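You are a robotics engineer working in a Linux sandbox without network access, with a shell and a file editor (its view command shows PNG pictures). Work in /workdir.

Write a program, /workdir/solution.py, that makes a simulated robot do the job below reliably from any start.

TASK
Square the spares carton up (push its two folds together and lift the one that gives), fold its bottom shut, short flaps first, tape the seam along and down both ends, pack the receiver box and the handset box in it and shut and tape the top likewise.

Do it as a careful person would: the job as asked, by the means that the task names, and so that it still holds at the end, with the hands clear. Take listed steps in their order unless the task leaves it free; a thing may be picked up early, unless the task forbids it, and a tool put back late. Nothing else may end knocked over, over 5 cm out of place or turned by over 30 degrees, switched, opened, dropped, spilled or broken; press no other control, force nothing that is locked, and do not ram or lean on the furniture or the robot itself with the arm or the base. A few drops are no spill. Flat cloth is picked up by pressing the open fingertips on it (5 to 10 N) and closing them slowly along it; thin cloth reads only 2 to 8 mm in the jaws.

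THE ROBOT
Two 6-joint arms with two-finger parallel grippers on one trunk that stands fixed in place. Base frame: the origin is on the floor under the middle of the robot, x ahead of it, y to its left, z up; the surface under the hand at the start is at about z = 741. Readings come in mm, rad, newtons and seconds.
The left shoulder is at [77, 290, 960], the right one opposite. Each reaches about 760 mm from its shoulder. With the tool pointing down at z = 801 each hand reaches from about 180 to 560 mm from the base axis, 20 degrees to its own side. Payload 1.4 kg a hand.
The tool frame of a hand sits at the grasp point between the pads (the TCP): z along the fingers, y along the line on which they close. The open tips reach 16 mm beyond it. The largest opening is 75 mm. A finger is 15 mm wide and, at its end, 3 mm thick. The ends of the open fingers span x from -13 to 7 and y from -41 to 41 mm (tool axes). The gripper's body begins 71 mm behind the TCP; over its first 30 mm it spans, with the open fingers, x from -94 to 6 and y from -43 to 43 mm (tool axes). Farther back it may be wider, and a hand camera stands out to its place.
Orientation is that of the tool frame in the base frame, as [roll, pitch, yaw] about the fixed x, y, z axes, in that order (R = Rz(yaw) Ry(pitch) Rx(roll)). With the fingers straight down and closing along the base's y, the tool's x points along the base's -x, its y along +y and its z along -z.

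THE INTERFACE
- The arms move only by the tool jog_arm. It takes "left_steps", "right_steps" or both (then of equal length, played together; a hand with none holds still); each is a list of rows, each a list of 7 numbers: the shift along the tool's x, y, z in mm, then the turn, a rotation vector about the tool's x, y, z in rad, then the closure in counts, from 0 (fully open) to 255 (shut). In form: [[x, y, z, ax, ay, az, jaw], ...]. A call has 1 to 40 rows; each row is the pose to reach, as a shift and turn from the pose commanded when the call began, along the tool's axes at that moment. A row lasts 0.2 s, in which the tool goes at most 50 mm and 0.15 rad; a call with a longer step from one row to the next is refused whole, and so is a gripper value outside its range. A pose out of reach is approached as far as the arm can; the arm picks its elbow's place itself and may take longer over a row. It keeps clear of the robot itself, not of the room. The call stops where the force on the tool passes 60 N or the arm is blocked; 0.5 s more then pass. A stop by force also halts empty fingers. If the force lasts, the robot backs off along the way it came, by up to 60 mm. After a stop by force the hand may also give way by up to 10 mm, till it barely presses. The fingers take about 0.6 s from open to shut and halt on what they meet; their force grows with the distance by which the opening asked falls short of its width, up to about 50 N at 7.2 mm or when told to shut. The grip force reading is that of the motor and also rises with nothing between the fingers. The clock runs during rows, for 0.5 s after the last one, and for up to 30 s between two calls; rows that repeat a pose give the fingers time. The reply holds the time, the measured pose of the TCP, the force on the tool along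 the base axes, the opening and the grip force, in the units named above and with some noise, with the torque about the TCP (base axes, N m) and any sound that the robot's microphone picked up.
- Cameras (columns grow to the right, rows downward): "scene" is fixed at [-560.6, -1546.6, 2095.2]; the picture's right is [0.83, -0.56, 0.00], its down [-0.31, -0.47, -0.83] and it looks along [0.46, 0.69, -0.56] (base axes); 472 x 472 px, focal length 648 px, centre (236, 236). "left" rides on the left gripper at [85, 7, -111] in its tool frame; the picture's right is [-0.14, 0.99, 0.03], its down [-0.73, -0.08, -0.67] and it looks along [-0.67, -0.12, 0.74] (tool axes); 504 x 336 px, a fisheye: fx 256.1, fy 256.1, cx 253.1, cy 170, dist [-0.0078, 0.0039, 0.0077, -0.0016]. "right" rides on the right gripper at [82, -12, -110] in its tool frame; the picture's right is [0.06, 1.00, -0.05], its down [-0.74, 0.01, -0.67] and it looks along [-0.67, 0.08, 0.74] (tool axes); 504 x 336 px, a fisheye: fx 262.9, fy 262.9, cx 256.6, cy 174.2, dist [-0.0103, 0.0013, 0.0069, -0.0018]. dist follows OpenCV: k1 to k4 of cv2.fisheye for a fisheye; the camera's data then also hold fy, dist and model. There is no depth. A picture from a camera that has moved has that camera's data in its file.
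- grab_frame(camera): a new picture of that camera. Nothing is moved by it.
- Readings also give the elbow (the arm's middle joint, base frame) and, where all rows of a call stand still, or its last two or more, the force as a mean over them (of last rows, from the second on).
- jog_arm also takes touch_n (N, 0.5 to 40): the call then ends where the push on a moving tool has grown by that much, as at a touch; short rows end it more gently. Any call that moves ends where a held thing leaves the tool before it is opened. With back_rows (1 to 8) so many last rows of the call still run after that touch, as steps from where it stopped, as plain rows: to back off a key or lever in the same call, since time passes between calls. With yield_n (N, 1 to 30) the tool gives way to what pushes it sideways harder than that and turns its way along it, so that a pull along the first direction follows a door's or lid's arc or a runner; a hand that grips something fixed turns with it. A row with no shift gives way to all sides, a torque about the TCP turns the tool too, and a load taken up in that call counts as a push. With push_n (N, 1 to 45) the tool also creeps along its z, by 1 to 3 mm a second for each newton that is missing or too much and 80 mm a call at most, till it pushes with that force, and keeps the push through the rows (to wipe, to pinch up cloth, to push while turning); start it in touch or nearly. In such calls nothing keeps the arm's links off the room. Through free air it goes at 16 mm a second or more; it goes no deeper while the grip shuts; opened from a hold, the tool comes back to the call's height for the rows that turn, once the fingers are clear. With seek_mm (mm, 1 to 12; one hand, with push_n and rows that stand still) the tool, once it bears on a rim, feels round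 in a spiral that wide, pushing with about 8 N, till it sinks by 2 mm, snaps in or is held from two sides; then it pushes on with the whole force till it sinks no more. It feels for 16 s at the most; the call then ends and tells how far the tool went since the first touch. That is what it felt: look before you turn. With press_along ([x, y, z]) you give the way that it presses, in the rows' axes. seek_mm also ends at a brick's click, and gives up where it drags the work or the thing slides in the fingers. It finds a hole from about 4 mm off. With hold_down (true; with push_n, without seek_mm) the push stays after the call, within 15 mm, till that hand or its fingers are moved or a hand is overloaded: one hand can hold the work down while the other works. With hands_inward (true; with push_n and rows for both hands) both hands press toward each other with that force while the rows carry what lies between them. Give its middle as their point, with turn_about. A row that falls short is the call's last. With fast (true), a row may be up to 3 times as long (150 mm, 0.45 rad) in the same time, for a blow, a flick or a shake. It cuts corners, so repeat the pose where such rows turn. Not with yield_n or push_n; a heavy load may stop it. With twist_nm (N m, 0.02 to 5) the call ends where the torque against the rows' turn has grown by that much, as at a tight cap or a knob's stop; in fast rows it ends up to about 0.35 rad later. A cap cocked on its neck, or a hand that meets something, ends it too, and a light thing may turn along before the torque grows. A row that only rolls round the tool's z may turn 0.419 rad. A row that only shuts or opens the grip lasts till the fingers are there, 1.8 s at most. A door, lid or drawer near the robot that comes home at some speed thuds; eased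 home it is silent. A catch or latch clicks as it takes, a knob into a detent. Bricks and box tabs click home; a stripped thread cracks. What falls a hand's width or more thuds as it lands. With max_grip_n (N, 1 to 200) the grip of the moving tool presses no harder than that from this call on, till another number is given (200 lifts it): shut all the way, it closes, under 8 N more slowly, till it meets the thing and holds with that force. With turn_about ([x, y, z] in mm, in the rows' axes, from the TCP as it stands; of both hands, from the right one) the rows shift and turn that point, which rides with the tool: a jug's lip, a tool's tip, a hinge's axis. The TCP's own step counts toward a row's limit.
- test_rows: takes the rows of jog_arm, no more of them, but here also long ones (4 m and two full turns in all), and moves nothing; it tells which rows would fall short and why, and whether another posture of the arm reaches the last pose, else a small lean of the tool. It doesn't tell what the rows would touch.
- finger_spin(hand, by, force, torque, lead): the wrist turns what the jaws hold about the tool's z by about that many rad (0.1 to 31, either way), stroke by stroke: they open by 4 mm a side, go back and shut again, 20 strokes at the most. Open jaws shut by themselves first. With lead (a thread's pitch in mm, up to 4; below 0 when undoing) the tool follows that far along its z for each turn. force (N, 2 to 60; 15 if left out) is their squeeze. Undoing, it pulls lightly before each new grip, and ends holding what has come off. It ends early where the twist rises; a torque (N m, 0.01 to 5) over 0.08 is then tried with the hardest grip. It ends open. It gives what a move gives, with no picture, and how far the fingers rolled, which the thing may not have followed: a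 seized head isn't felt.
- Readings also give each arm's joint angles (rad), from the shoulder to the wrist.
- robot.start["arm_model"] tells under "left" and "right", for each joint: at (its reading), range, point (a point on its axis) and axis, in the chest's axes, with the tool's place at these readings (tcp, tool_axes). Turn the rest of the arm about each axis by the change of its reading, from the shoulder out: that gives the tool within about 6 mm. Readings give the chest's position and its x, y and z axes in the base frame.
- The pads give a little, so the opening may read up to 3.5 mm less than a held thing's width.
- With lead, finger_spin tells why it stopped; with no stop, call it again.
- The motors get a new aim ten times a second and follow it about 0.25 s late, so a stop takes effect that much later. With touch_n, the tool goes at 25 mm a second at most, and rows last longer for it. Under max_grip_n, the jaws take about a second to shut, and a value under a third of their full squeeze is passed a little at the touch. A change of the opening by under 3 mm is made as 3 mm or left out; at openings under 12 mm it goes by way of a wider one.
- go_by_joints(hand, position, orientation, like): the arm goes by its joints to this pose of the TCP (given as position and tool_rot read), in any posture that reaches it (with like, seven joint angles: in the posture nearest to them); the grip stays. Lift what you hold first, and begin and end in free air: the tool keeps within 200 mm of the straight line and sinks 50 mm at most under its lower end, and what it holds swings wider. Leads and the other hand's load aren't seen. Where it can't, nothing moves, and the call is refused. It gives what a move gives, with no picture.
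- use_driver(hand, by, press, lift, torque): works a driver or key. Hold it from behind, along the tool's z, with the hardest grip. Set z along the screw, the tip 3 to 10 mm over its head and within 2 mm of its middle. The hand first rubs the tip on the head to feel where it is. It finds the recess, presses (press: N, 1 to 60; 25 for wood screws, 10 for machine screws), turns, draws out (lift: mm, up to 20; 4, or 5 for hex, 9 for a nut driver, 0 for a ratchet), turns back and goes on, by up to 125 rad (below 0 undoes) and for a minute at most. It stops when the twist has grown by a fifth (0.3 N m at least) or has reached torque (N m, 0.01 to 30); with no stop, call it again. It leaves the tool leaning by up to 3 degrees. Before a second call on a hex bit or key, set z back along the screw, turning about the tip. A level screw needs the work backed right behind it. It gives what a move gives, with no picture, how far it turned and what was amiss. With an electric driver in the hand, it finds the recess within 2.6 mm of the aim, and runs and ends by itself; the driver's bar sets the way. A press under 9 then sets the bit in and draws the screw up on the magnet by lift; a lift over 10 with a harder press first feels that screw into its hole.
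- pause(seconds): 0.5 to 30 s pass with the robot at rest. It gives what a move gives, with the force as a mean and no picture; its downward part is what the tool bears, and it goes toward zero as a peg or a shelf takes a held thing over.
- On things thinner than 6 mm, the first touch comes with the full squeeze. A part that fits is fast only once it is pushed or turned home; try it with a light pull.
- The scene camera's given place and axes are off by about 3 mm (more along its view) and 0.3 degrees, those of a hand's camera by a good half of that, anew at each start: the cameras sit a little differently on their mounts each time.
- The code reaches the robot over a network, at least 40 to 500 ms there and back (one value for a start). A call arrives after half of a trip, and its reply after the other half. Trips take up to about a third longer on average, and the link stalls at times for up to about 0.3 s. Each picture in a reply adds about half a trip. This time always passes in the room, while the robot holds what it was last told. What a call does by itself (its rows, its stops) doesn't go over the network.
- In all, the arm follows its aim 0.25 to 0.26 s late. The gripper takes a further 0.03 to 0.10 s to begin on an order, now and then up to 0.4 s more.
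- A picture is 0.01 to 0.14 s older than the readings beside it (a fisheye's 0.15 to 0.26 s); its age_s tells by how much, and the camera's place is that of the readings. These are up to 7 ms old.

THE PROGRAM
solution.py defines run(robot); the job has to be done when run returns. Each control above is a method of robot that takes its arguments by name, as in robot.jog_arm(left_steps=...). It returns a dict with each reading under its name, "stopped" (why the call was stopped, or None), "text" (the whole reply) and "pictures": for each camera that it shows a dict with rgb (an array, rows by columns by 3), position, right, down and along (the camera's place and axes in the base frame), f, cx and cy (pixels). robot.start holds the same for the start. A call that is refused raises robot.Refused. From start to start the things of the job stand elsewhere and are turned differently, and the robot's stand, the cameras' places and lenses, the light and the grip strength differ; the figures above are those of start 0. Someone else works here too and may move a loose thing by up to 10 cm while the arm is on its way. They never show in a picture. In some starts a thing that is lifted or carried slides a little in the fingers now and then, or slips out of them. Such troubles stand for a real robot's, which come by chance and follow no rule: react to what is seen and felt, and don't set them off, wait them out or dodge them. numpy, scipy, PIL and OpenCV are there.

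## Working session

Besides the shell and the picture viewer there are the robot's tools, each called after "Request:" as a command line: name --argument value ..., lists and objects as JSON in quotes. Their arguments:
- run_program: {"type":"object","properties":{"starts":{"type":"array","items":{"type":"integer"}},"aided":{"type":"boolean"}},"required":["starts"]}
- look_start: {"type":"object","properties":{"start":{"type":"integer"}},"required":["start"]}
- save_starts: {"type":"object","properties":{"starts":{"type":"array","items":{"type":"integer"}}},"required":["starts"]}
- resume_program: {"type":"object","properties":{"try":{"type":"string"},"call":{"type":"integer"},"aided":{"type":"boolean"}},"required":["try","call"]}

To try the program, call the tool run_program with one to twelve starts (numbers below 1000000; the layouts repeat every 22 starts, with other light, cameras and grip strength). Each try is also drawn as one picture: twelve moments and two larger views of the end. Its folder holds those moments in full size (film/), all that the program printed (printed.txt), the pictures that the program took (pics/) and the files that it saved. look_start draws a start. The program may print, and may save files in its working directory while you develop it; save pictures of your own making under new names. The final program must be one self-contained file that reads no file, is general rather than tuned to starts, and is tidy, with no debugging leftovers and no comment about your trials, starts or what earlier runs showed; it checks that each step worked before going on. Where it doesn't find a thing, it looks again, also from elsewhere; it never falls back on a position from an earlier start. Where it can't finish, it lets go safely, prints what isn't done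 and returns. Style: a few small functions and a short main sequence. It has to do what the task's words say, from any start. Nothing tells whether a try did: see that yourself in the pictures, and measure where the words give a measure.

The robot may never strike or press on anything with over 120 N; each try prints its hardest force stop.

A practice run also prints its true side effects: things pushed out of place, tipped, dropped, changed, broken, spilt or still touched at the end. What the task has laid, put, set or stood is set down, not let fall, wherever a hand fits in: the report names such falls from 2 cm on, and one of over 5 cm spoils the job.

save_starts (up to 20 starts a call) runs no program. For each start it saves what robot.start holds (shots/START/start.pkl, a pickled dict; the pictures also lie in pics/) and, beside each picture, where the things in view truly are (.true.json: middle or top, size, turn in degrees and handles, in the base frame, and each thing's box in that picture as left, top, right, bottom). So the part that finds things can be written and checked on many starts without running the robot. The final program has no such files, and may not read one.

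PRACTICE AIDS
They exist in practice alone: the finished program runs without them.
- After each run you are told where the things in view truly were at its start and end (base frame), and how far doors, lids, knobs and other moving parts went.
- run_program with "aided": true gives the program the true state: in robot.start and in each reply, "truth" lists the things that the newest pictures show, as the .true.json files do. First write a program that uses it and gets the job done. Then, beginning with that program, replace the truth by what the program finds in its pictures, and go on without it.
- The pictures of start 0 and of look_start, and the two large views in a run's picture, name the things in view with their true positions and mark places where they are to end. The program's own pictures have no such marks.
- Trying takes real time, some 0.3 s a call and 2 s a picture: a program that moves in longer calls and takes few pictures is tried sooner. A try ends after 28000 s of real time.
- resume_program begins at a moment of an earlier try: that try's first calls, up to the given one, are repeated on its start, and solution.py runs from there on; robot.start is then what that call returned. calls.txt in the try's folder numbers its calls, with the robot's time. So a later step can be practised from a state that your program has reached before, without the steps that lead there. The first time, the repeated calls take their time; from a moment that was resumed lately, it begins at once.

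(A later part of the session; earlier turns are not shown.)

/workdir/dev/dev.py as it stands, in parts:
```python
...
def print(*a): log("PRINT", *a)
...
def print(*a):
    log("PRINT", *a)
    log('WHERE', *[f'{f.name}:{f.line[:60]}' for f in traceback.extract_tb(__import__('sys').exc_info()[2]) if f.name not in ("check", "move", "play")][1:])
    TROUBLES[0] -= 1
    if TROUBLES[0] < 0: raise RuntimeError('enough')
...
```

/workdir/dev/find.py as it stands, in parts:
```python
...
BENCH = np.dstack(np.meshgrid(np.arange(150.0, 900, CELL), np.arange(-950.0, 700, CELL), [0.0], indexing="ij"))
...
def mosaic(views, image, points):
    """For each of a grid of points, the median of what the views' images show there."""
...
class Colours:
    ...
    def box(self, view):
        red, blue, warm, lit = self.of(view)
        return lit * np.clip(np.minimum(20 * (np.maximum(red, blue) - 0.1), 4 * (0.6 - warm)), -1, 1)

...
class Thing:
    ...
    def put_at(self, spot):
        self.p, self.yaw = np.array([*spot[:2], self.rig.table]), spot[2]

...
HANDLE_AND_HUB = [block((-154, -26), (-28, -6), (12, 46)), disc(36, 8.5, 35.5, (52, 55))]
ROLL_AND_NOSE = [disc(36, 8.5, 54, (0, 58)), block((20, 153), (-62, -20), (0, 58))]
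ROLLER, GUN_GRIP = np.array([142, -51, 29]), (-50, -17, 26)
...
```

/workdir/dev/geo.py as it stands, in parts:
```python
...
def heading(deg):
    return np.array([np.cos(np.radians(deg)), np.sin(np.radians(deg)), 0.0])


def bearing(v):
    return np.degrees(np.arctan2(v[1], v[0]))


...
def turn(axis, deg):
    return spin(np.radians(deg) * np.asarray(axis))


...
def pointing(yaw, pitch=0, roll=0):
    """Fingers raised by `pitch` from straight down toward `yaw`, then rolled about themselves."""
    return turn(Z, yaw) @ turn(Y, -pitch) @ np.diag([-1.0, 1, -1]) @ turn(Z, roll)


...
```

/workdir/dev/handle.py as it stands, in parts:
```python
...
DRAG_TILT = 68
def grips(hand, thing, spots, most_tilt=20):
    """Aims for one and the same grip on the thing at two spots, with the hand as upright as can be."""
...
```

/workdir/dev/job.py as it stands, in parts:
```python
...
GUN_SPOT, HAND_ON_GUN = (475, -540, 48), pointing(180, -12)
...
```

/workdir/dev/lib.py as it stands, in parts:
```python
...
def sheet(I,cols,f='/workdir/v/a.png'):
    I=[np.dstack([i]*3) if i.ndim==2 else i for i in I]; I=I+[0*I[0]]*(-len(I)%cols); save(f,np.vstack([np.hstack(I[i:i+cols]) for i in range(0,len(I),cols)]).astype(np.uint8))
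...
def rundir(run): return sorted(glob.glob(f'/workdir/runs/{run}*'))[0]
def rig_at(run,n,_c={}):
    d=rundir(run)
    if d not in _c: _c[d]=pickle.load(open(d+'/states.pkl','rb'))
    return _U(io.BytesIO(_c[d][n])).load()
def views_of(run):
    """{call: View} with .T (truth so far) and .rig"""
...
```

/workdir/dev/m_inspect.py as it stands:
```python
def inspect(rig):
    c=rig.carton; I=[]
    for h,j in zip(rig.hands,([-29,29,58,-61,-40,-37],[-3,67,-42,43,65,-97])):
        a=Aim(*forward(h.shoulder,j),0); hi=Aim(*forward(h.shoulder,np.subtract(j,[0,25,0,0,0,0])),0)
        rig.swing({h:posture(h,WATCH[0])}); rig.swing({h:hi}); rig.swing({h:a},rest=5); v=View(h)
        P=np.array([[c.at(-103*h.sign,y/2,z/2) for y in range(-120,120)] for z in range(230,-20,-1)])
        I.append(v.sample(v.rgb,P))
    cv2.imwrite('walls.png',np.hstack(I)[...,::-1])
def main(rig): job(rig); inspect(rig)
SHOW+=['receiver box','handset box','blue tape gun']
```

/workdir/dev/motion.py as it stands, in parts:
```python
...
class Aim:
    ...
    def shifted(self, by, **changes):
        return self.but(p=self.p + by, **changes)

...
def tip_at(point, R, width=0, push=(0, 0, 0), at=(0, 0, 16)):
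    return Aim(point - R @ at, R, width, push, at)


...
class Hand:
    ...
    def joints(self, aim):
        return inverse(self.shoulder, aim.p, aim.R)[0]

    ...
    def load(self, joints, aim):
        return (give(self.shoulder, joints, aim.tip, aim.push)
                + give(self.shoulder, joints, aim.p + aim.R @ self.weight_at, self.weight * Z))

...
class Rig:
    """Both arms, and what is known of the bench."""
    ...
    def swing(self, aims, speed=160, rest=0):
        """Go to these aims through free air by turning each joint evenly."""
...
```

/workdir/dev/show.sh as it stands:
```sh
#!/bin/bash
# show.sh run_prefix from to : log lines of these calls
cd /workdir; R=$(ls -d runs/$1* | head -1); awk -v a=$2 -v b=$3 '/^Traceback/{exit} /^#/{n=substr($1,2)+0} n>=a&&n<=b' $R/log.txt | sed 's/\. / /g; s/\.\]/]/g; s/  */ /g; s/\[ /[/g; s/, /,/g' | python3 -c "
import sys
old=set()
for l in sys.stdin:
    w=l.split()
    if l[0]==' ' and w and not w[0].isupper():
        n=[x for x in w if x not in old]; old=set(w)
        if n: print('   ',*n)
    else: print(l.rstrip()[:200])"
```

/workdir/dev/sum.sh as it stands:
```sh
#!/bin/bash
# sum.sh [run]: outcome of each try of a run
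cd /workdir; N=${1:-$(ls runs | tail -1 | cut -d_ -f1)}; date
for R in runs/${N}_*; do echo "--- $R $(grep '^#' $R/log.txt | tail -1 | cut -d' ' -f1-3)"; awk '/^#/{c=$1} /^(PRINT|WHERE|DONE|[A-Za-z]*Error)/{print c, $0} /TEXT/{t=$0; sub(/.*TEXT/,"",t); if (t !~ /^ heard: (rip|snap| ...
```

```bash
cd /workdir; dev/sum.sh 097 | grep -v "stops so far: [0-9]*, the hardest at [0-9]* N$" | cut -c1-170 | head -120; cd dev; cat > t32.py <<'E'
from lib import *
I=[]
for f in sorted(glob.glob(f'/workdir/runs/{sys.argv[1]}_*/walls.png')):
    im=cv2.imread(f)[...,::-1].copy(); cv2.putText(im,f.split('/')[-2][4:],(3,14),0,0.5,(255,255,0),1)
    for z in range(0,110,10): cv2.line(im,(232,230-2*z),(248,230-2*z),(255,255,255))
    I.append(im)
sheet(I,3)
E
python3 t32.py 097
```

```text
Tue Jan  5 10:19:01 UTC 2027
--- runs/097_start100 #449 inspect 1373
#440 DONE
--- runs/097_start107 #610 inspect 1696
#213 PRINT Trouble: the tape gun has slipped in the fingers.
#213 WHERE tape:lay_tape(rig, top, seat) lay_tape:check(np.linalg.norm(slip) < 3.2, "the tape gun has slipped 
#289 PRINT Trouble: the tape gun has slipped in the fingers.
#289 WHERE tape:lay_tape(rig, top, seat) lay_tape:check(np.linalg.norm(slip) < 3.2, "the tape gun has slipped 
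#601 DONE
--- runs/097_start88 #513 inspect 1367
#292 PRINT Trouble: the receiver box is not in the fingers.
#292 WHERE pack:lay_in(rig, box, 2 * before - 1) lay_in:take(rig, left, box, grip) take:check(-10 < hand.width() - thing.across < 22, f"the {thing.n
#504 DONE
--- runs/097_start89 #808 take 1851
#89 carry  stopped in row 4 (right hand): the held thing left the tool; the commanded pose is now the measured one
#91 PRINT Trouble: a move was stopped.
#91 WHERE move_gun:carry(rig, right, gun, within_reach(right, gun, spot)) carry:rig.move({hand: hand.aim.shifted(70 * Z)})
#344 PRINT Trouble: the carton does not slide.
#344 WHERE slide:raise Trouble("the carton does not slide")
#583 put  heard: thud | stopped in row 22 (right hand): the held thing left the tool; the commanded pose is now the measured one
#585 PRINT Trouble: a move was stopped.
#585 WHERE tape:put(rig, right, right.taken_at) put:rig.swing({hand: aim.shifted(70 * Z, width=0)}) swing:self.move(paths, speed, rest)
#640 PRINT Trouble: the tape gun is not where it was.
#640 WHERE tape:move_gun(rig, GUN_SPOT) move_gun:carry(rig, right, gun, within_reach(right, gun, gun.spot), d carry:take(rig, hand, thing, lambda: aims()[0]) take:check(t
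#696 PRINT Trouble: the tape gun is not where it was.
#696 WHERE tape:move_gun(rig, GUN_SPOT) move_gun:carry(rig, right, gun, within_reach(right, gun, gun.spot), d carry:take(rig, hand, thing, lambda: aims()[0]) take:check(t
#752 PRINT Trouble: the tape gun is not where it was.
#752 WHERE tape:move_gun(rig, GUN_SPOT) move_gun:carry(rig, right, gun, within_reach(right, gun, gun.spot), d carry:take(rig, hand, thing, lambda: aims()[0]) take:check(t
#808 PRINT Trouble: the tape gun is not where it was.
#808 WHERE tape:move_gun(rig, GUN_SPOT) move_gun:carry(rig, right, gun, within_reach(right, gun, gun.spot), d carry:take(rig, hand, thing, lambda: aims()[0]) take:check(t
--- runs/097_start90 #455 inspect 1296
#446 DONE
--- runs/097_start91 #469 inspect 1355
#319 lay_in  the left forearm leant on something, up to 5 N
#460 DONE
--- runs/097_start92 #606 inspect 1609
#203 PRINT Trouble: the tape gun has slipped in the fingers.
#203 WHERE tape:lay_tape(rig, top, seat) lay_tape:check(np.linalg.norm(slip) < 3.2, "the tape gun has slipped 
#279 PRINT Trouble: the tape gun has slipped in the fingers.
#279 WHERE tape:lay_tape(rig, top, seat) lay_tape:check(np.linalg.norm(slip) < 3.2, "the tape gun has slipped 
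#597 DONE
--- runs/097_start93 #319 anchor 573
#57 carry  stopped in row 4 (left hand): the held thing left the tool; the commanded pose is now the measured one
#59 PRINT Trouble: a move was stopped.
#59 WHERE park:carry(rig, rig.left, box, free_spot(rig, box, near)) carry:rig.move({hand: hand.aim.shifted(70 * Z)})
#124 carry  stopped in row 4 (left hand): the held thing left the tool; the commanded pose is now the measured one
#126 PRINT Trouble: a move was stopped.
#126 WHERE park:carry(rig, rig.left, box, free_spot(rig, box, near)) carry:rig.move({hand: hand.aim.shifted(70 * Z)})
#185 PRINT Trouble: the handset box is not in the fingers.
#185 WHERE park:carry(rig, hand, box, within_reach(hand, box, box.spot), dra carry:take(rig, hand, thing, lambda: aims()[0]) take:check(-10 < hand.width() - thing.across 
#255 carry  stopped in row 4 (right hand): the held thing left the tool; the commanded pose is now the measured one
#257 PRINT Trouble: a move was stopped.
#257 WHERE park:carry(rig, rig.right, box, between) carry:rig.move({hand: hand.aim.shifted(70 * Z)})
#317 carry  stopped in row 4 (left hand): the held thing left the tool; the commanded pose is now the measured one
#319 PRINT Trouble: a move was stopped.
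#319 WHERE park:carry(rig, rig.left, box, free_spot(rig, box, near)) carry:rig.move({hand: hand.aim.shifted(70 * Z)})
--- runs/097_start94 #704 inspect 1797
#57 carry  stopped in row 4 (left hand): the held thing left the tool; the commanded pose is now the measured one
#59 PRINT Trouble: a move was stopped.
#59 WHERE park:carry(rig, rig.left, box, free_spot(rig, box, near)) carry:rig.move({hand: hand.aim.shifted(70 * Z)})
#414 lay_in  stopped in row 6 (left hand): the held thing left the tool; the commanded pose is now the measured one
#416 PRINT Trouble: a move was stopped.
#416 WHERE pack:lay_in(rig, box, 2 * before - 1) lay_in:rig.move({left: left.aim.shifted(210 * Z)})
#571 PRINT Trouble: the tape gun has slipped in the fingers.
#571 WHERE tape:lay_tape(rig, top, seat) lay_tape:check(np.linalg.norm(slip) < 3.2, "the tape gun has slipped 
#695 DONE
--- runs/097_start95 #291 take 537
#68 PRINT Trouble: the handset box is not in the fingers.
#68 WHERE park:carry(rig, rig.left, box, free_spot(rig, box, near)) carry:take(rig, hand, thing, lambda: aims()[0]) take:check(-10 < hand.width() - thing.across < 22, f"t
#123 PRINT Trouble: the handset box is not where it was.
#123 WHERE park:carry(rig, hand, box, within_reach(hand, box, box.spot), dra carry:take(rig, hand, thing, lambda: aims()[0]) take:check(thing.locate([View(hand)]) is not 
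#179 PRINT Trouble: the handset box is not where it was.
#179 WHERE park:carry(rig, hand, box, within_reach(hand, box, box.spot), dra carry:take(rig, hand, thing, lambda: aims()[0]) take:check(thing.locate([View(hand)]) is not 
#235 PRINT Trouble: the handset box is not where it was.
#235 WHERE park:carry(rig, hand, box, within_reach(hand, box, box.spot), dra carry:take(rig, hand, thing, lambda: aims()[0]) take:check(thing.locate([View(hand)]) is not 
#291 PRINT Trouble: the handset box is not where it was.
#291 WHERE park:carry(rig, hand, box, within_reach(hand, box, box.spot), dra carry:take(rig, hand, thing, lambda: aims()[0]) take:check(thing.locate([View(hand)]) is not 
--- runs/097_start96 #456 inspect 1193
#447 DONE
--- runs/097_start97 #614 inspect 1512
#299 lay_in  the left forearm leant on something, up to 4 N
#403 PRINT Trouble: the tape gun sits badly in the fingers.
#403 WHERE tape:lay_tape(rig, top, seat) lay_tape:slip = seat_of_gun(rig) - seat seat_of_gun:r = _rih(rig); log('   SEAT', r); return r seat_of_gun:check(clarity > 0.6 an
#491 PRINT Trouble: the tape gun has slipped in the fingers.
#491 WHERE tape:lay_tape(rig, top, seat) lay_tape:check(np.linalg.norm(slip) < 3.2, "the tape gun has slipped 
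#605 DONE
```

View /workdir/v/a.png

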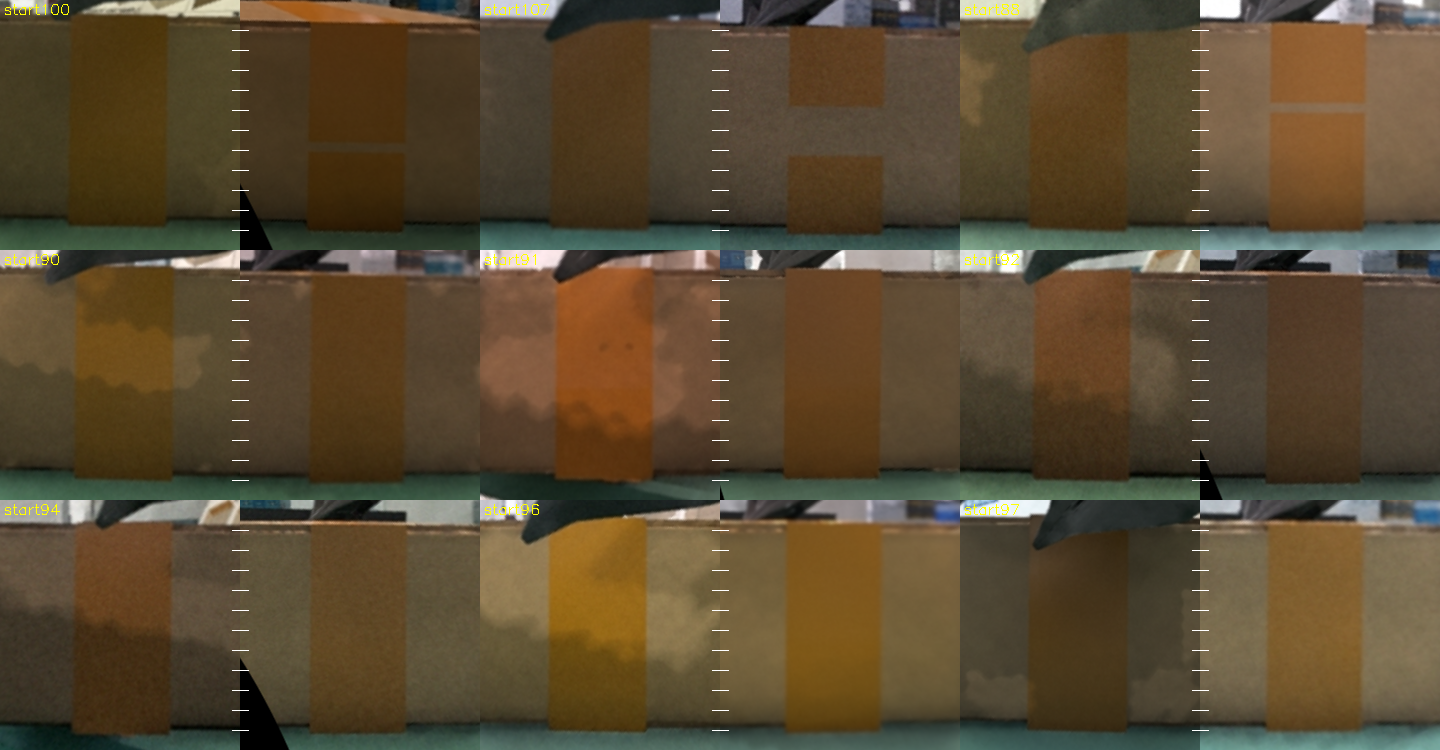

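```bash
cd /workdir; dev/show.sh 097_start93 50 59 | cut -c1-200 | tail -22; dev/show.sh 097_start93 117 125 | cut -c1-200;  dev/show.sh 097_start93 178 185 | cut -c1-200;  dev/show.sh 097_start93 238 256 | cut -c1-200; dev/show.sh 097_start93 310 318 | cut -c1-200
```

```text
#51 carry 104 R [326 -365 1049] e [1 0 1] w0
#52 take 110 L [643 134 906] e [3 -1 3] w75
 SEEN handset box [664.7 90.1] 45.5 err [1.7 1.1] -0.5 clarity 0.95
#54 take 111 L [632 100 873] e [0 0 -2] w75
#55 take 114 L [665 90 765] e [0 1 5] w75
#56 take 117 L [665 90 765] e [0 1 3] w58
#57 carry 118 L [665 90 835] e [7 -2 -17] w46 f [-8 1 6] TEXT stopped in row 4 (left hand): the held thing left the tool; the commanded pose is now the measured one
    spa[544,-252,740]y-98t0 rec[484,-12,757]y19t0 han[664,88,754]y-134t0
#58 anchor 119
#59 anchor 120
PRINT Trouble: a move was stopped.
WHERE park:carry(rig,rig.left,box,free_spot(rig,box,near)) carry:rig.move({hand: hand.aim.shifted(70 * Z)})
#118 carry 216 R [326 -365 1049] e [-3 -1 1] w0
#119 take 222 L [643 134 906] e [3 -2 3] w75
 SEEN handset box [665.7 89.8] 45.6 err [1.7 1.8] -0.4 clarity 0.95
#121 take 224 L [633 100 873] e [0 0 1] w75
#122 take 226 L [666 90 765] e [1 -1 3] w75
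#123 take 229 L [666 90 765] e [1 0 2] w59
#124 carry 232 L [666 90 835] e [7 -2 6] w28 TEXT stopped in row 4 (left hand): the held thing left the tool; the commanded pose is now the measured one
    spa[544,-252,740]y-98t0 rec[484,-12,757]y19t0 han[666,87,754]y-134t0
#125 anchor 232
#180 carry 320 R [326 -365 1049] e [-3 -1 0] w0
#181 take 327 L [622 120 902] e [2 -2 4] w75
 SEEN handset box [668.2 87.4] 45.5 err [2.2 0.4] -0.5 clarity 0.94
#183 take 328 L [617 79 878] e [2 -1 4] w75
#184 take 331 L [639 57 769] e [2 -1 3] w75
    spa[544,-252,740]y-98t0 rec[484,-12,757]y19t0 han[670,68,754]y-134t0
#185 take 337 L [639 57 769] e [2 3 15] w0 f [3 -2 -4]
    han[678,61,754]y-133t0
PRINT Trouble: the handset box is not in the fingers.
WHERE park:carry(rig,hand,box,within_reach(hand,box,box.spot),dra carry:take(rig,hand,thing,lambda: aims()[0]) take:check(-10 < hand.width() - thing.across < 22,f"the {thing.n
#239 carry 426 R [326 -365 1049] e [-3 -2 1] w0
#240 take 433 L [632 98 900] e [0 -2 3] w75
 SEEN handset box [679.7 62 ] 47.8 err [1.7 1 ] 0.8 clarity 0.94
#242 take 434 L [624 56 876] e [3 -2 7] w75
#243 take 437 L [652 31 769] e [0 0 3] w75
#244 take 440 L [652 31 769] e [3 0 3] w58
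    spa[544,-252,740]y-98t0 rec[484,-12,757]y19t0 han[678,62,755]y-132t3
#245 carry 442 L [597 53 769] e [11 -2 9] w55
    han[643,70,761]y-137t15
#246 release 444 L [597 53 769] e [2 1 3] w75
    han[647,66,754]y-137t0
#247 release 447 L [588 115 903] e [-1 2 -3] w75
 SEEN handset box [647.4 66.3] 42.7 err [0.4 0.3] -0.3 clarity 0.94
#249 carry 453 L [325 369 1052] e [-2 1 0] w0
#250 take 458 R [561 -13 836] e [-1 0 1] w75
 SEEN handset box [644.6 68.2] 42.3 err [-2.4 2.2] -0.7 clarity 0.77
#252 take 460 R [594 22 848] e [1 -2 1] w75
#253 take 463 R [645 68 765] e [2 -2 3] w75
#254 take 466 R [645 68 765] e [4 -3 3] w53
    han[645,68,754]y-138t1
#255 carry 469 R [645 68 835] e [9 4 19] w22 f [1 1 -2] TEXT stopped in row 4 (right hand): the held thing left the tool; the commanded pose is now the measured one
    han[640,69,754]y-138t0
#256 anchor 470
#311 carry 556 R [326 -365 1049] e [0 -1 -1] w0
#312 take 563 L [627 133 898] e [1 -1 4] w75
 SEEN handset box [640.3 68.9] 41.4 err [0.3 -0.1] -0.6 clarity 0.95
#314 take 565 L [620 92 874] e [-2 1 -3] w75
#315 take 567 L [640 69 765] e [2 0 1] w75
#316 take 570 L [640 69 765] e [2 1 2] w58
    spa[544,-252,740]y-98t0 rec[484,-12,757]y19t0 han[642,67,754]y-138t0
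#317 carry 572 L [640 69 835] e [6 -3 -8] w38 f [-5 1 4] TEXT stopped in row 4 (left hand): the held thing left the tool; the commanded pose is now the measured one
    han[643,65,754]y-138t0
#318 anchor 572
```

```bash
cd /workdir/dev; cat ALL22 | head -3; cat > t33.py <<'E'
"""tilts needed for the boxes of all layouts, as they lie and shifted"""
from lib import *
from multiprocessing import Pool
rig=rig_at('097_start93',51); box=rig.boxes[1]; box.grip=(0,0,24)
B=[]
for r in open('ALL22').read().split():
    T={}
    for k,name,rr,p in pickle.load(open(rundir(r)+'/rec.pkl','rb'))[:50]: T.update({t['name']:t for t in rr.get('truth',[])})
    B+=[(int(r.split('start')[1])%22,*T[n]['centre'][:2],T[n]['yaw']) for n in('receiver box','handset box')]
def tl(a,yaw): return 99 if a is None else round(abs(np.degrees(np.arcsin(a.R[2,1]))))
def ln(a): return 99 if a is None else round(abs(np.degrees(np.arctan2(a.R[2,0],-a.R[2,2]))))
def f(b):
    s=np.array(b[1:]); o=[]
    for h,to in((rig.left,(420,350,0)),(rig.left,(420,-20,0)),(rig.right,(420,-20,0))):
        g=grips(h,box,(s,np.array(to)),20); o.append((tl(g[0],0),ln(g[0])) if all(g) else (99,99))
    for h in rig.hands: g=grips(h,box,(s,s),DRAG_TILT); o.append((tl(g[0],0),ln(g[0])))
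    return o
if __name__=='__main__':
    rng=np.random.default_rng(0); far=[b for b in B if b[1]>540]
    S=[(b[0],*(np.array(b[1:3])+rng.uniform(55,100)*heading(a)[:2]),b[3]) for b in far for a in range(0,360,45)]
    with Pool(8) as p: R=p.map(f,far); RS=p.map(f,S)
    for b,o in zip(far,R): print(b,*o)
    print(len(B),len(S))
    for b,o in zip(S,RS):
        if min(o[0][0],o[2][0])>12: print(np.round(b),*o)
E
nproc; time python3 t33.py; /workdir/dev/show.sh 097_start95 119 123 | cut -c1-200
```

```text
079_start0 089_start1 079_start2 084_start3 089_start4 082_start5 089_start6 084_start7 089_start8 084_start9 089_start10 084_start11 089_start12 082_start13 082_start14 089_start15 089_start38 084_start17 082_start18 089_start19 089_start20 089_start21 089_start25
2
(1, 657.0, 108.0, 4.0) (4, 30) (4, 30) (99, 99) (0, 30) (8, 50)
(2, 567.0, 162.0, -49.0) (0, 10) (0, 10) (99, 99) (0, 0) (36, 0)
(3, 613.0, 5.0, 144.0) (4, 30) (4, 30) (20, 0) (0, 30) (12, 10)
(5, 663.0, 89.0, -134.0) (20, 0) (20, 0) (99, 99) (16, 10) (0, 50)
(6, 612.0, -33.0, 74.0) (20, 40) (20, 40) (4, 30) (20, 10) (0, 30)
(6, 620.0, 138.0, 0.0) (0, 20) (0, 20) (99, 99) (0, 10) (8, 50)
(7, 577.0, 160.0, -27.0) (0, 10) (0, 10) (99, 99) (0, 0) (32, 0)
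(8, 602.0, -14.0, -68.0) (0, 40) (0, 40) (16, 0) (0, 30) (16, 0)
(9, 598.0, 100.0, 53.0) (8, 0) (8, 0) (0, 50) (4, 0) (0, 40)
(11, 582.0, 79.0, 7.0) (0, 20) (0, 20) (0, 40) (0, 10) (0, 30)
(14, 638.0, 96.0, -160.0) (4, 30) (4, 30) (4, 50) (0, 30) (0, 40)
(17, 656.0, 91.0, 177.0) (0, 40) (0, 40) (99, 99) (0, 30) (8, 50)
(18, 541.0, 118.0, 78.0) (0, 0) (0, 0) (0, 40) (0, 0) (0, 30)
(19, 661.0, 218.0, 143.0) (0, 30) (0, 30) (99, 99) (0, 20) (99, 99)
(20, 568.0, 137.0, -28.0) (0, 10) (0, 10) (99, 99) (0, 0) (24, 10)
(21, 555.0, 38.0, 174.0) (0, 20) (0, 20) (0, 30) (0, 10) (0, 20)
(3, 613.0, 4.0, 144.0) (4, 30) (4, 30) (20, 0) (0, 30) (12, 10)
46 136
[  1. 719.  46.   4.] (16, 50) (16, 50) (99, 99) (0, 50) (16, 50)
[  3. 707.   5. 144.] (99, 99) (99, 99) (99, 99) (0, 50) (32, 20)
[  3. 672. -54. 144.] (99, 99) (99, 99) (16, 40) (0, 50) (12, 20)
[   5.  746.   89. -134.] (99, 99) (99, 99) (99, 99) (36, 10) (99, 99)
[   5.  714.  140. -134.] (20, 30) (20, 50) (99, 99) (20, 10) (99, 99)
[   5.  714.   38. -134.] (99, 99) (99, 99) (99, 99) (36, 0) (4, 50)
[  6. 674.  29.  74.] (99, 99) (99, 99) (20, 50) (32, 0) (8, 50)
[  8. 677. -14. -68.] (16, 50) (16, 50) (99, 99) (4, 50) (36, 0)
[  8. 659. -71. -68.] (20, 50) (20, 50) (99, 99) (4, 50) (24, 0)
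[  9. 666. 100.  53.] (20, 10) (20, 10) (99, 99) (20, 0) (0, 50)
[  9. 658. 160.  53.] (16, 0) (16, 0) (99, 99) (8, 10) (24, 50)
[  14.  727.   96. -160.] (16, 50) (16, 50) (99, 99) (0, 50) (99, 99)
[  14.  707.   27. -160.] (20, 50) (20, 50) (99, 99) (8, 50) (0, 50)
[ 17. 725.  22. 177.] (99, 99) (99, 99) (99, 99) (0, 50) (12, 50)
#119 look_round 227 L [302 368 989] e [-2 -1 2] w0 R [302 -365 989] e [-4 2 2] w0
    spa[390,-77,741]y-94t0 rec[423,349,757]y179t0 han[652,114,754]y-28t0 blu[584,-572,768]y43t0
 SEEN tape gun [582.9 -571.1] 43.0 err [-1.1 0.9] 0.0 clarity 0.98
 SEEN receiver box [422.5 350.8] -0.8 err [-0.5 1.8] 0.2 clarity 0.99
 SIZES [112.4 54.3 38.5]
 SEEN handset box [575.1 161.6] 152.6 err [-76.9 47.6] 0.6 clarity 0.29
 SEEN handset box [715 -80] 80.0 err [63 -194] -72.0 clarity 0.60
#122 carry 238 L [311 370 1052] e [-4 0 1] w0
#123 take 243 R [649 -114 909] e [2 -1 2] w75
 SEEN handset box [715 -80] 80.0 err [63 -194] -72.0 clarity 0.44
PRINT Trouble: the handset box is not where it was.
WHERE park:carry(rig,hand,box,within_reach(hand,box,box.spot),dra carry:take(rig,hand,thing,lambda: aims()[0]) take:check(thing.locate([View(hand)]) is not None,f"the {thing.n
real	0m59.230s
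user	1m56.030s
sys	0m0.167s
```

```bash
cd /workdir/dev; cat > t34.py <<'E'
from lib import *
V=views_of('097_start95'); ks=[k for k in V if 72<k<122]; vs=[V[k] for k in ks]; rig=rig_at('097_start95',121)
P=BENCH+(rig.table+22)*Z
rgb=np.nan_to_num(mosaic(vs,lambda v:v.rgb,P)); own=np.nan_to_num(mosaic(vs,rig.colours.box,P)).clip(0)
I=[rgb,np.dstack([own*255,own*255*rig.top,rig.top*120])]
sheet([cv2.resize(np.float32(i[::-1,::-1]),None,fx=3,fy=3,interpolation=cv2.INTER_NEAREST) for i in I],1)
E
python3 t34.py
```

```text
(no output)
```

View /workdir/v/a.png

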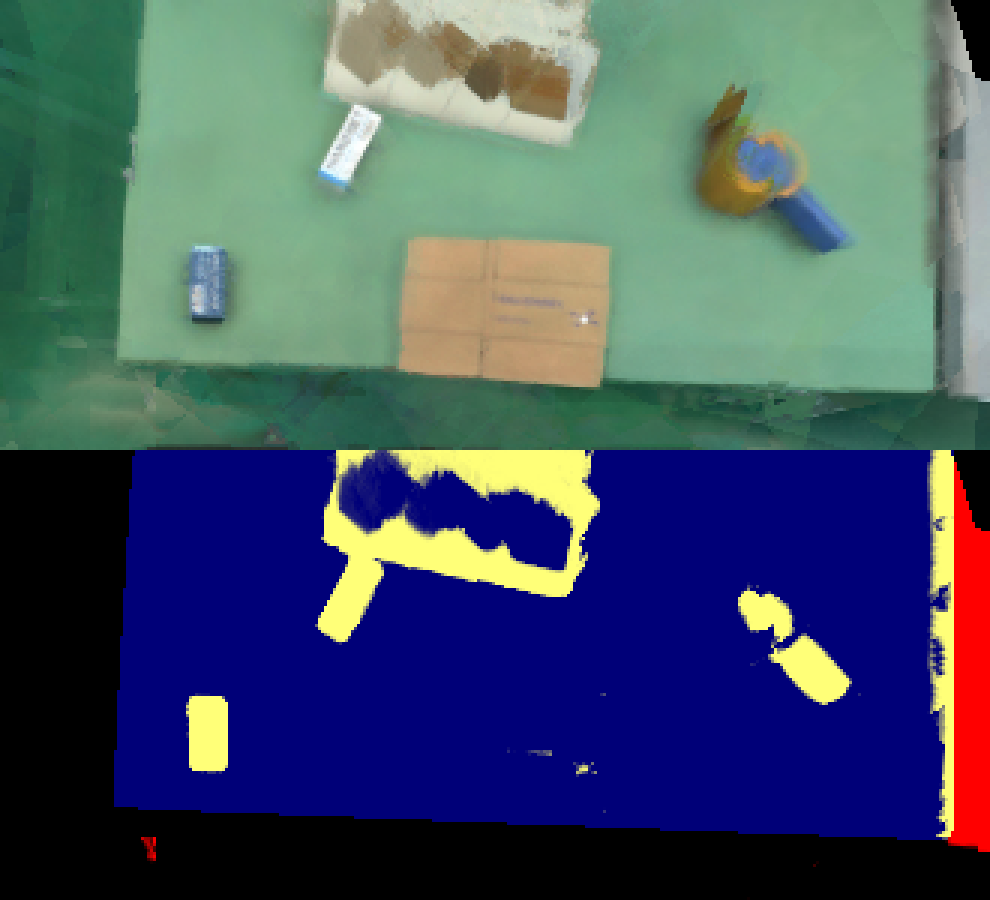

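```bash
cd /workdir; dev/show.sh 097_start89 545 586 | grep -vE "^    " | cut -c1-170 | grep -E "SEAT|ROLLER|put|#58"; dev/show.sh 097_start89 636 640 | cut -c1-200; dev/show.sh 097_start89 84 90 | cut -c1-200;  dev/show.sh 097_start89 303 345 | grep -E "SEEN|shove" | cut -c1-120 | head -12; cd dev; python3 -c "
from lib import *
d=rundir('097_start89'); f=sorted(glob.glob(d+'/pics/*scene.png'),key=lambda f:int(f.split('/')[-1].split('_')[0]))[-1]
sheet([cv2.resize(cv2.imread(f),(504,504))[:336,:,::-1],cv2.imread(sorted(glob.glob(d+'/fit_*'))[-1])[...,::-1]],2)"
```

```text
 SEAT [-3.2 -0.7 4.4]
 SEAT [-3.1 -0.4 5.6]
 ROLLER in carton [119 2] z -12 in gun [-3 -5 5]
 ROLLER in carton [92 4] z 10 in gun [-3 -4 2]
 ROLLER in carton [40 4] z 10 in gun [-2 -3 5]
 ROLLER in carton [-80 -7] z 12 in gun [-3 -1 4]
 ROLLER in carton [-112 2] z -44 in gun [-3 -1 -0]
 ROLLER in carton [-116 0] z -44 in gun [-4 -0 -1]
#580 lay_tape 1475 L [490 -48 931] e [0 1 -6] w0 R [347 -11 809] e [-2 -2 -4] w22
#581 lay_tape 1479 L [437 184 1276] e [1 -1 0] w0
#582 lay_tape 1486 R [586 -185 911] e [-2 1 1] w22
#583 put 1491 R [461 -597 843] e [107 106 95] w0 f [-20 -7 -5] TEXT heard: thud | stopped in row 22 (right hand): the held thing left the tool; the commanded pose is now 
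#584 anchor 1492
#585 anchor 1492
WHERE tape:put(rig,right,right.taken_at) put:rig.swing({hand: aim.shifted(70 * Z,width=0)}) swing:self.move(paths,speed,rest)
#636 look_round 1572 L [295 359 987] e [-3 -1 -1] w0 R [295 -376 993] e [-3 -2 2] w0
 SEEN tape gun [483.2 -549.4] 46.6 err [-260.8 -212.4] -54.4 clarity 0.17
 SEEN tape gun [685 -345] 110.0 err [-59 -8] 9.0 clarity 0.44
#639 carry 1578 L [304 361 1051] e [-1 2 2] w0
#640 take 1583 R [603 -408 849] e [-1 -1 0] w54
    bT=90 fT=90 lT=92 lW=87 rT=90 rW=87 spa[503,-34,801]y-38t90 blu[730,-346,776]y99t176
    blu[730,-346,776]y99t175
 SEEN tape gun [685 -345] 110.0 err [-45 1] 11.0 clarity 0.49
PRINT Trouble: the tape gun is not where it was.
WHERE tape:move_gun(rig,GUN_SPOT) move_gun:carry(rig,right,gun,within_reach(right,gun,gun.spot),d carry:take(rig,hand,thing,lambda: aims()[0]) take:check(thing.locate([View(hand)]) is not None,f"the {
    blu[731,-346,776]y99t176
#84 take 194 R [514 -409 897] e [-2 0 -3] w75
    rec[439,434,766]y-1t0 han[423,352,763]y-1t0 blu[627,-449,777]y-27t0
 SEEN tape gun [633.2 -448.7] -25.3 err [6.2 0.3] 1.7 clarity 0.94
#86 take 196 R [553 -430 883] e [0 0 3] w75
#87 take 198 R [581 -443 773] e [0 -1 3] w75
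#88 take 201 R [581 -443 773] e [2 -1 3] w22
    blu[627,-449,777]y-26t0
#89 carry 203 R [581 -443 843] e [10 -2 17] w0 f [0 0 -4] TEXT stopped in row 4 (right hand): the held thing left the tool; the commanded pose is now the measured one
    blu[610,-452,777]y-27t0
#90 anchor 204
 SEEN carton [466.8 -93.7] -37.4 err [3.8 -1.7] 0.0 clarity 0.97
#308 shove 731 L [431 22 955] e [1 0 0] w75 R [503 -209 955] e [1 0 -1] w75
#309 shove 738 L [486 98 955] e [0 0 -2] w75 R [434 -138 955] e [0 -1 0] w75
 SEEN carton [460 -21.6] -63.8 err [4.5 -1.1] 0.2 clarity 0.97
#313 shove 753 R [441 -141 955] e [0 1 -3] w73
#314 shove 758 R [441 -140 955] e [1 0 -1] w73
 SEEN carton [464.7 -12.6] -62.7 err [4.2 -0.1] 0.8 clarity 0.96
#318 shove 773 L [481 107 955] e [0 0 -2] w75
#319 shove 778 L [479 103 955] e [0 0 4] w75
 SEEN carton [462.4 -23.2] -61.8 err [4.9 -0.7] 1.0 clarity 0.97
#323 shove 793 R [448 -143 955] e [0 -1 -2] w75
#324 shove 799 R [446 -142 955] e [-1 -1 -3] w75
```

View /workdir/v/a.png

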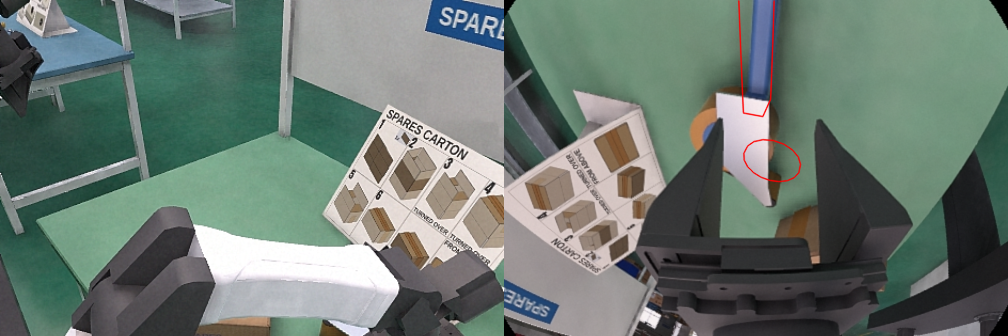

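```bash
cd /workdir/dev
grep -n "grip=(0, 0\|-38, 8" find.py job.py | cut -c1-120; cat > t35.py <<'E'
from lib import *
rig=rig_at('097_start89',313); c=rig.carton; c.put_at((460,-21.6,-63.8))
for h in rig.hands:
    print(h.side,h.zero)
    for name,place in (('end',X),('corner',X+Y)):
        for yaw in (-54,-63,-72,-81,-90):
            o=[]
            for pitch in (35,20,10,0,-10,-20):
                pl=-h.sign*place*[1,-1,1] if name=='corner' else -h.sign*place
                inward=heading(yaw+bearing(-pl)); p=np.array([460,-20,rig.table+128])+turn(Z,yaw)@(np.array([103,74,0])*pl)
                a=[tip_at(p+((28 if name=='corner' else -7)-0.6*(35-pitch))*inward,pointing(bearing(inward),pitch,r),75) for r in(0,180)]
                o.append('%.0f/%.0f'%tuple(map(h.room,a)))
            print(' ',name,yaw,*o,h.joints(a[0]).round())
E
python3 t35.py
```

```text
find.py:124:    def __init__(self, rig, name, colour, solids, rest=(), grip=(0, 0, 30), force=12, weight=1.7):
job.py:314:    rig.move({right: [roller(135, -38, 8), roller(115, -38, 8)]}, 60)
job.py:315:    rig.move({left: astride(0, 36, 4 * u - 18 * Z), right: roller(115, -38, 8, -5 * u)}, 40)
left [ 1.4  0.8 -1.1 -0.2 -1.2 -0.5]
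  end -54 57/-36 49/-35 35/-36 21/-37 7/-39 -8/-41 [-36.  60. -47.  96.   6.  17.]
  end -63 62/-22 46/-21 33/-22 21/-24 7/-27 -7/-30 [-36.  60. -47.  95.   9.  26.]
  end -72 58/-8 41/-8 30/-10 19/-12 7/-16 -6/-20 [-35.  61. -49.  94.  12.  35.]
  end -81 49/5 36/4 27/2 17/-1 7/-5 -5/-9 [-35.  61. -50.  93.  14.  45.]
  end -90 39/18 29/15 22/13 15/10 7/6 -3/2 [-34.  62. -52.  91.  16.  54.]
  corner -54 31/27 25/23 20/20 15/17 10/14 3/9 [-36.  57. -43.  85.  18.  61.]
  corner -63 18/19 17/18 15/17 13/15 10/13 6/10 [-36.  57. -42.  81.  19.  71.]
  corner -72 2/-2 7/4 8/7 10/8 10/9 10/10 [-35.  57. -42.  78.  20.  81.]
  corner -81 -34/-50 -15/-33 -2/-22 5/-12 10/1 13/8 [-35.  56. -41.  74.  20.  91.]
  corner -90 -68/-92 -40/-67 -23/-51 -4/-35 9/-21 16/-7 [-34.  56. -42.  71.  20. 101.]
right [ 0.2  0.7  0.3 -3.8  2.1  1.1]
  end -54 -56/-76 -34/-55 -20/-42 -5/-29 4/-17 9/-7 [ 31.  60. -46.  75. -20. -95.]
  end -63 -20/-32 -5/-19 0/-10 3/-2 6/2 7/4 [ 31.  59. -44.  77. -20. -86.]
  end -72 7/7 9/9 9/9 8/9 7/8 4/6 [ 31.  58. -43.  80. -19. -76.]
  end -81 22/24 18/21 15/18 11/15 7/11 2/7 [ 31.  57. -42.  82. -18. -66.]
  end -90 34/22 26/19 20/16 14/13 8/10 -0/5 [ 32.  57. -40.  84. -17. -57.]
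  corner -54 42/9 29/7 21/5 12/3 1/-1 -13/-5 [ 32.  68. -62.  97. -15. -48.]
  corner -63 52/-3 35/-4 25/-5 14/-8 2/-11 -13/-15 [ 32.  66. -58.  97. -12. -39.]
  corner -72 60/-16 40/-16 28/-17 16/-19 3/-22 -13/-26 [ 32.  64. -54.  97. -10. -30.]
  corner -81 61/-29 44/-28 31/-29 17/-31 3/-33 -13/-36 [ 32.  63. -51.  97.  -7. -21.]
  corner -90 57/-43 47/-42 33/-43 18/-44 4/-45 -12/-47 [ 33.  61. -48.  96.  -4. -12.]
```

```bash
cd /workdir; for d in runs/0[89]*; do l=$(grep -h "left the tool" $d/log.txt 2>/dev/null | sed -E 's/^(#[0-9]+ [a-z_]+).*row ([0-9]+) \((.).*/\1 r\2\3/' | tr '\n' ';'); [ -n "$l" ] && echo $(basename $d) $l; done; for d in runs/09[0-7]*; do echo $(basename $d | sed 's/_start/:/') $(grep -h " SEAT \[" $d/log.txt | sed 's/ *SEAT//; s/\.[0-9]*//g; s/  */ /g; s/\[ /[/; s/ \]/]/' | tr -d '\n'); done | awk 'NF>14'
```

```text
082_start13 #70 put r13l;
082_start6 #127 carry r3l;#192 carry r3l;
084_start16 #477 put r4r;
089_start21 #456 tape r7r;
089_start6 #81 carry r4l;#579 carry r4r;
090_start49 #57 carry r4l;#381 tape r7r;#763 carry r4r;
090_start55 #389 tape r7r;
091_start21 #227 put r26r;
091_start74 #387 carry r4l;
094_start21 #321 lay_in r6l;
094_start71 #57 carry r4l;#123 carry r4l;#189 carry r4l;#255 carry r4l;
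095_start71 #57 carry r4l;
095_start87 #292 lay_in r7l;
097_start89 #89 carry r4r;#583 put r22r;
097_start93 #57 carry r4l;#124 carry r4l;#255 carry r4r;#317 carry r4l;
097_start94 #57 carry r4l;#414 lay_in r6l;
090:44 [-3 -0 5] [-3 -0 5] [-3 -0 2] [-1 0 -3] [-3 -0 4] [-3 0 4]
090:49 [-3 -0 7] [-3 -0 6] [-3 -0 7] [-0 -0 3] [-2 -0 4]
090:53 [-2 -0 3] [-3 -0 4] [-3 -0 2] [-4 0 3] [-2 0 1] [-2 -0 3] [-0 0 1]
090:55 [-2 -1 7] [-2 -0 6] [-1 -1 7] [-1 0 5] [-1 -0 6]
091:64 [-0 -0 3] [-1 -0 3] [-2 0 2] [3 0 1] [-2 -0 1] [-0 0 -2] [-2 -0 1] [-2 -0 2]
091:74 [-3 -0 4] [-1 0 -1] [-1 -0 6] [-1 -0 5] [-4 -0 9] [-4 -0 8]
094:21 [-2 -0 3] [-2 -0 4] [-0 -1 9] [2 0 3] [-0 -0 10] [-0 -0 11]
094:73 [-3 -0 2] [-0 1 -2] [-0 -0 6] [-0 0 6] [-0 -0 1] [1 0 -1] [0 -1 3] [0 0 2]
095:76 [-2 -0 4] [-1 0 4] [-3 0 6] [-2 0 5] [-1 -0 6]
095:79 [-3 0 2] [-3 0 3] [-2 0 3] [1 0 -1] [-1 0 2] [-1 0 3]
095:87 [-1 -1 7] [-1 -1 7] [-2 -1 5] [-0 -1 1] [-3 -0 3] [-3 -1 3]
097:107 [-2 -1 4] [-2 0 1] [-2 -1 4] [-3 0 1] [-1 -1 5] [-2 -0 3] [-2 -0 4] [-3 0 2]
097:92 [-1 -0 4] [1 1 0] [-0 -0 4] [1 1 -1] [0 0 0] [0 -0 3] [-1 -0 2] [-1 0 2]
097:94 [-4 -0 4] [-5 -1 5] [-4 -0 4] [-2 -0 0] [-4 -0 4] [-5 -0 5]
097:97 [-2 -0 2] [-2 0 2] [-1 -0 2] [-2 -0 3] [1 0 -0] [-3 -0 3] [-3 -0 4]
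```

```bash
cd /workdir/dev; cat > t36.py <<'E'
from lib import *
for r,n in (('097_start89',582),('091_start21',226)):
    rig=rig_at(r,n); h=rig.right; T={}
    for k,name,rr,p in pickle.load(open(rundir(r)+'/rec.pkl','rb')):
        if k<=n: T.update({t['name']:t for t in rr.get('truth',[])})
        if k in(n,n+1): print(k,rr['right_grip_width'],rr['right_finger_force'],rr['right_contact_force'])
    print(r,T['carton leaflet'],rig.table)
    def play(s,tracks,**o):
        for i,a in enumerate(tracks[h]):
            if i%2: 
                P=np.vstack(ROLL_AND_NOSE+HANDLE_AND_HUB); P=a.p+(P-GUN_GRIP)@HAND_ON_GUN@a.R.T; G=a.R@HAND_ON_GUN.T
                print(i+1,a.p.round(),'nose',(a.p+G@(ROLLER-GUN_GRIP)).round(),'xmax %.0f zmin %.0f'%(P[:,0].max(),P[:,2].min()-rig.table),'g in gun',-G[2].round(1),h.joints(a).round())
    Rig.play=play; rig.swing({h:h.taken_at.shifted(70*Z,width=0)})
E
python3 t36.py | cut -c1-230
```

```text
582 21.9 49.9 [3.4, -0.8, -1.6]
583 0.0 35.1 [0.5, 0.5, -0.1]
097_start89 {'name': 'carton leaflet', 'centre': [948.0, -140.0, 881.0], 'size': [420.0, 193.0, 265.0], 'yaw': -96.0, 'tilt': 0, 'foot_top_z': [748.0, 1014.0]} 747.0711093911981
2 [ 638. -242. 1076.] nose [ 565. -191.  903.] xmax 690 zmin 135 g in gun [ 1.   0.3 -0.1] [ -6.  38. -27.  14.  54.  -3.]
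4 [ 637. -270. 1058.] nose [ 546. -198.  900.] xmax 691 zmin 127 g in gun [ 0.9  0.4 -0.1] [ -9.  39. -26.  16.  51.   3.]
6 [ 636. -297. 1039.] nose [ 533. -205.  902.] xmax 699 zmin 123 g in gun [ 0.8  0.5 -0.2] [-11.  41. -27.  21.  48.   9.]
8 [ 635. -325. 1021.] nose [ 525. -212.  906.] xmax 703 zmin 122 g in gun [ 0.7  0.6 -0.3] [-14.  43. -31.  27.  46.  15.]
10 [ 627. -350. 1005.] nose [ 520. -216.  912.] xmax 695 zmin 125 g in gun [ 0.6  0.7 -0.4] [-16.  43. -29.  28.  43.  21.]
12 [ 619. -376.  989.] nose [ 522. -222.  919.] xmax 687 zmin 120 g in gun [ 0.5  0.7 -0.5] [-19.  44. -28.  31.  40.  28.]
14 [ 611. -402.  973.] nose [ 529. -231.  925.] xmax 676 zmin 114 g in gun [ 0.4  0.7 -0.6] [-21.  46. -29.  35.  37.  34.]
16 [ 603. -427.  956.] nose [ 540. -245.  930.] xmax 662 zmin 110 g in gun [ 0.3  0.7 -0.6] [-24.  48. -32.  40.  34.  40.]
18 [ 587. -454.  939.] nose [ 554. -262.  932.] xmax 633 zmin 105 g in gun [ 0.2  0.7 -0.7] [-27.  48. -30.  42.  31.  47.]
20 [ 571. -480.  922.] nose [ 571. -286.  930.] xmax 613 zmin 101 g in gun [ 0.1  0.6 -0.8] [-30.  50. -30.  46.  28.  54.]
22 [ 554. -507.  906.] nose [ 590. -316.  924.] xmax 614 zmin 97 g in gun [ 0.   0.5 -0.9] [-33.  52. -32.  51.  25.  61.]
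24 [ 534. -531.  889.] nose [ 605. -351.  912.] xmax 628 zmin 92 g in gun [-0.   0.4 -0.9] [-35.  53. -33.  55.  21.  68.]
26 [ 510. -553.  874.] nose [ 614. -390.  895.] xmax 635 zmin 86 g in gun [-0.   0.2 -1. ] [-38.  54. -32.  58.  18.  75.]
28 [ 485. -575.  858.] nose [ 618. -433.  872.] xmax 637 zmin 79 g in gun [-0.   0.1 -1. ] [-41.  56. -33.  62.  15.  82.]
30 [ 461. -597.  843.] nose [ 618. -481.  846.] xmax 633 zmin 70 g in gun [ 0. -0. -1.] [-44.  59. -36.  68.  12.  89.]
226 21.8 54.6 [-9.0, 2.3, -9.6]
227 0.0 39.4 [0.4, 0.3, 0.5]
091_start21 {'name': 'carton leaflet', 'centre': [856.0, -96.0, 876.0], 'size': [420.0, 193.0, 265.0], 'yaw': -86.0, 'tilt': 0, 'foot_top_z': [744.0, 1009.0]} 741.8625483996459
2 [ 640. -246. 1137.] nose [ 567. -194.  964.] xmax 693 zmin 201 g in gun [ 1.   0.3 -0.1] [-10.  39. -44.  32.  58.  -6.]
4 [ 640. -273. 1115.] nose [ 549. -202.  957.] xmax 694 zmin 189 g in gun [ 0.9  0.4 -0.1] [-13.  39. -41.  34.  55.   0.]
6 [ 640. -300. 1092.] nose [ 537. -209.  954.] xmax 702 zmin 181 g in gun [ 0.8  0.5 -0.2] [-15.  41. -42.  37.  52.   6.]
8 [ 640. -327. 1070.] nose [ 530. -215.  954.] xmax 708 zmin 176 g in gun [ 0.7  0.6 -0.3] [-18.  44. -46.  42.  49.  11.]
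10 [ 632. -352. 1049.] nose [ 525. -219.  955.] xmax 700 zmin 174 g in gun [ 0.6  0.7 -0.4] [-20.  44. -41.  42.  45.  18.]
12 [ 624. -378. 1029.] nose [ 526. -224.  957.] xmax 692 zmin 165 g in gun [ 0.5  0.7 -0.5] [-23.  44. -39.  43.  42.  24.]
14 [ 616. -403. 1008.] nose [ 533. -233.  959.] xmax 681 zmin 154 g in gun [ 0.4  0.7 -0.5] [-25.  46. -39.  46.  39.  30.]
16 [ 608. -428.  987.] nose [ 544. -246.  960.] xmax 667 zmin 145 g in gun [ 0.3  0.7 -0.6] [-27.  49. -42.  51.  36.  36.]
18 [ 591. -454.  965.] nose [ 557. -262.  956.] xmax 637 zmin 135 g in gun [ 0.2  0.7 -0.7] [-30.  48. -38.  51.  33.  43.]
20 [ 573. -479.  943.] nose [ 573. -285.  950.] xmax 615 zmin 126 g in gun [ 0.1  0.6 -0.8] [-33.  49. -36.  53.  29.  50.]
22 [ 556. -505.  921.] nose [ 590. -314.  938.] xmax 614 zmin 117 g in gun [ 0.   0.5 -0.9] [-36.  52. -37.  57.  26.  57.]
24 [ 534. -528.  899.] nose [ 603. -347.  921.] xmax 626 zmin 107 g in gun [-0.   0.4 -0.9] [-39.  53. -36.  60.  22.  64.]
26 [ 509. -548.  879.] nose [ 610. -382.  899.] xmax 631 zmin 96 g in gun [-0.   0.2 -1. ] [-42.  53. -33.  61.  19.  71.]
28 [ 483. -568.  858.] nose [ 613. -423.  872.] xmax 632 zmin 84 g in gun [-0.   0.1 -1. ] [-44.  55. -33.  64.  15.  78.]
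30 [ 457. -588.  838.] nose [ 611. -468.  841.] xmax 627 zmin 70 g in gun [-0. -0. -1.] [-47.  58. -35.  68.  12.  85.]
```

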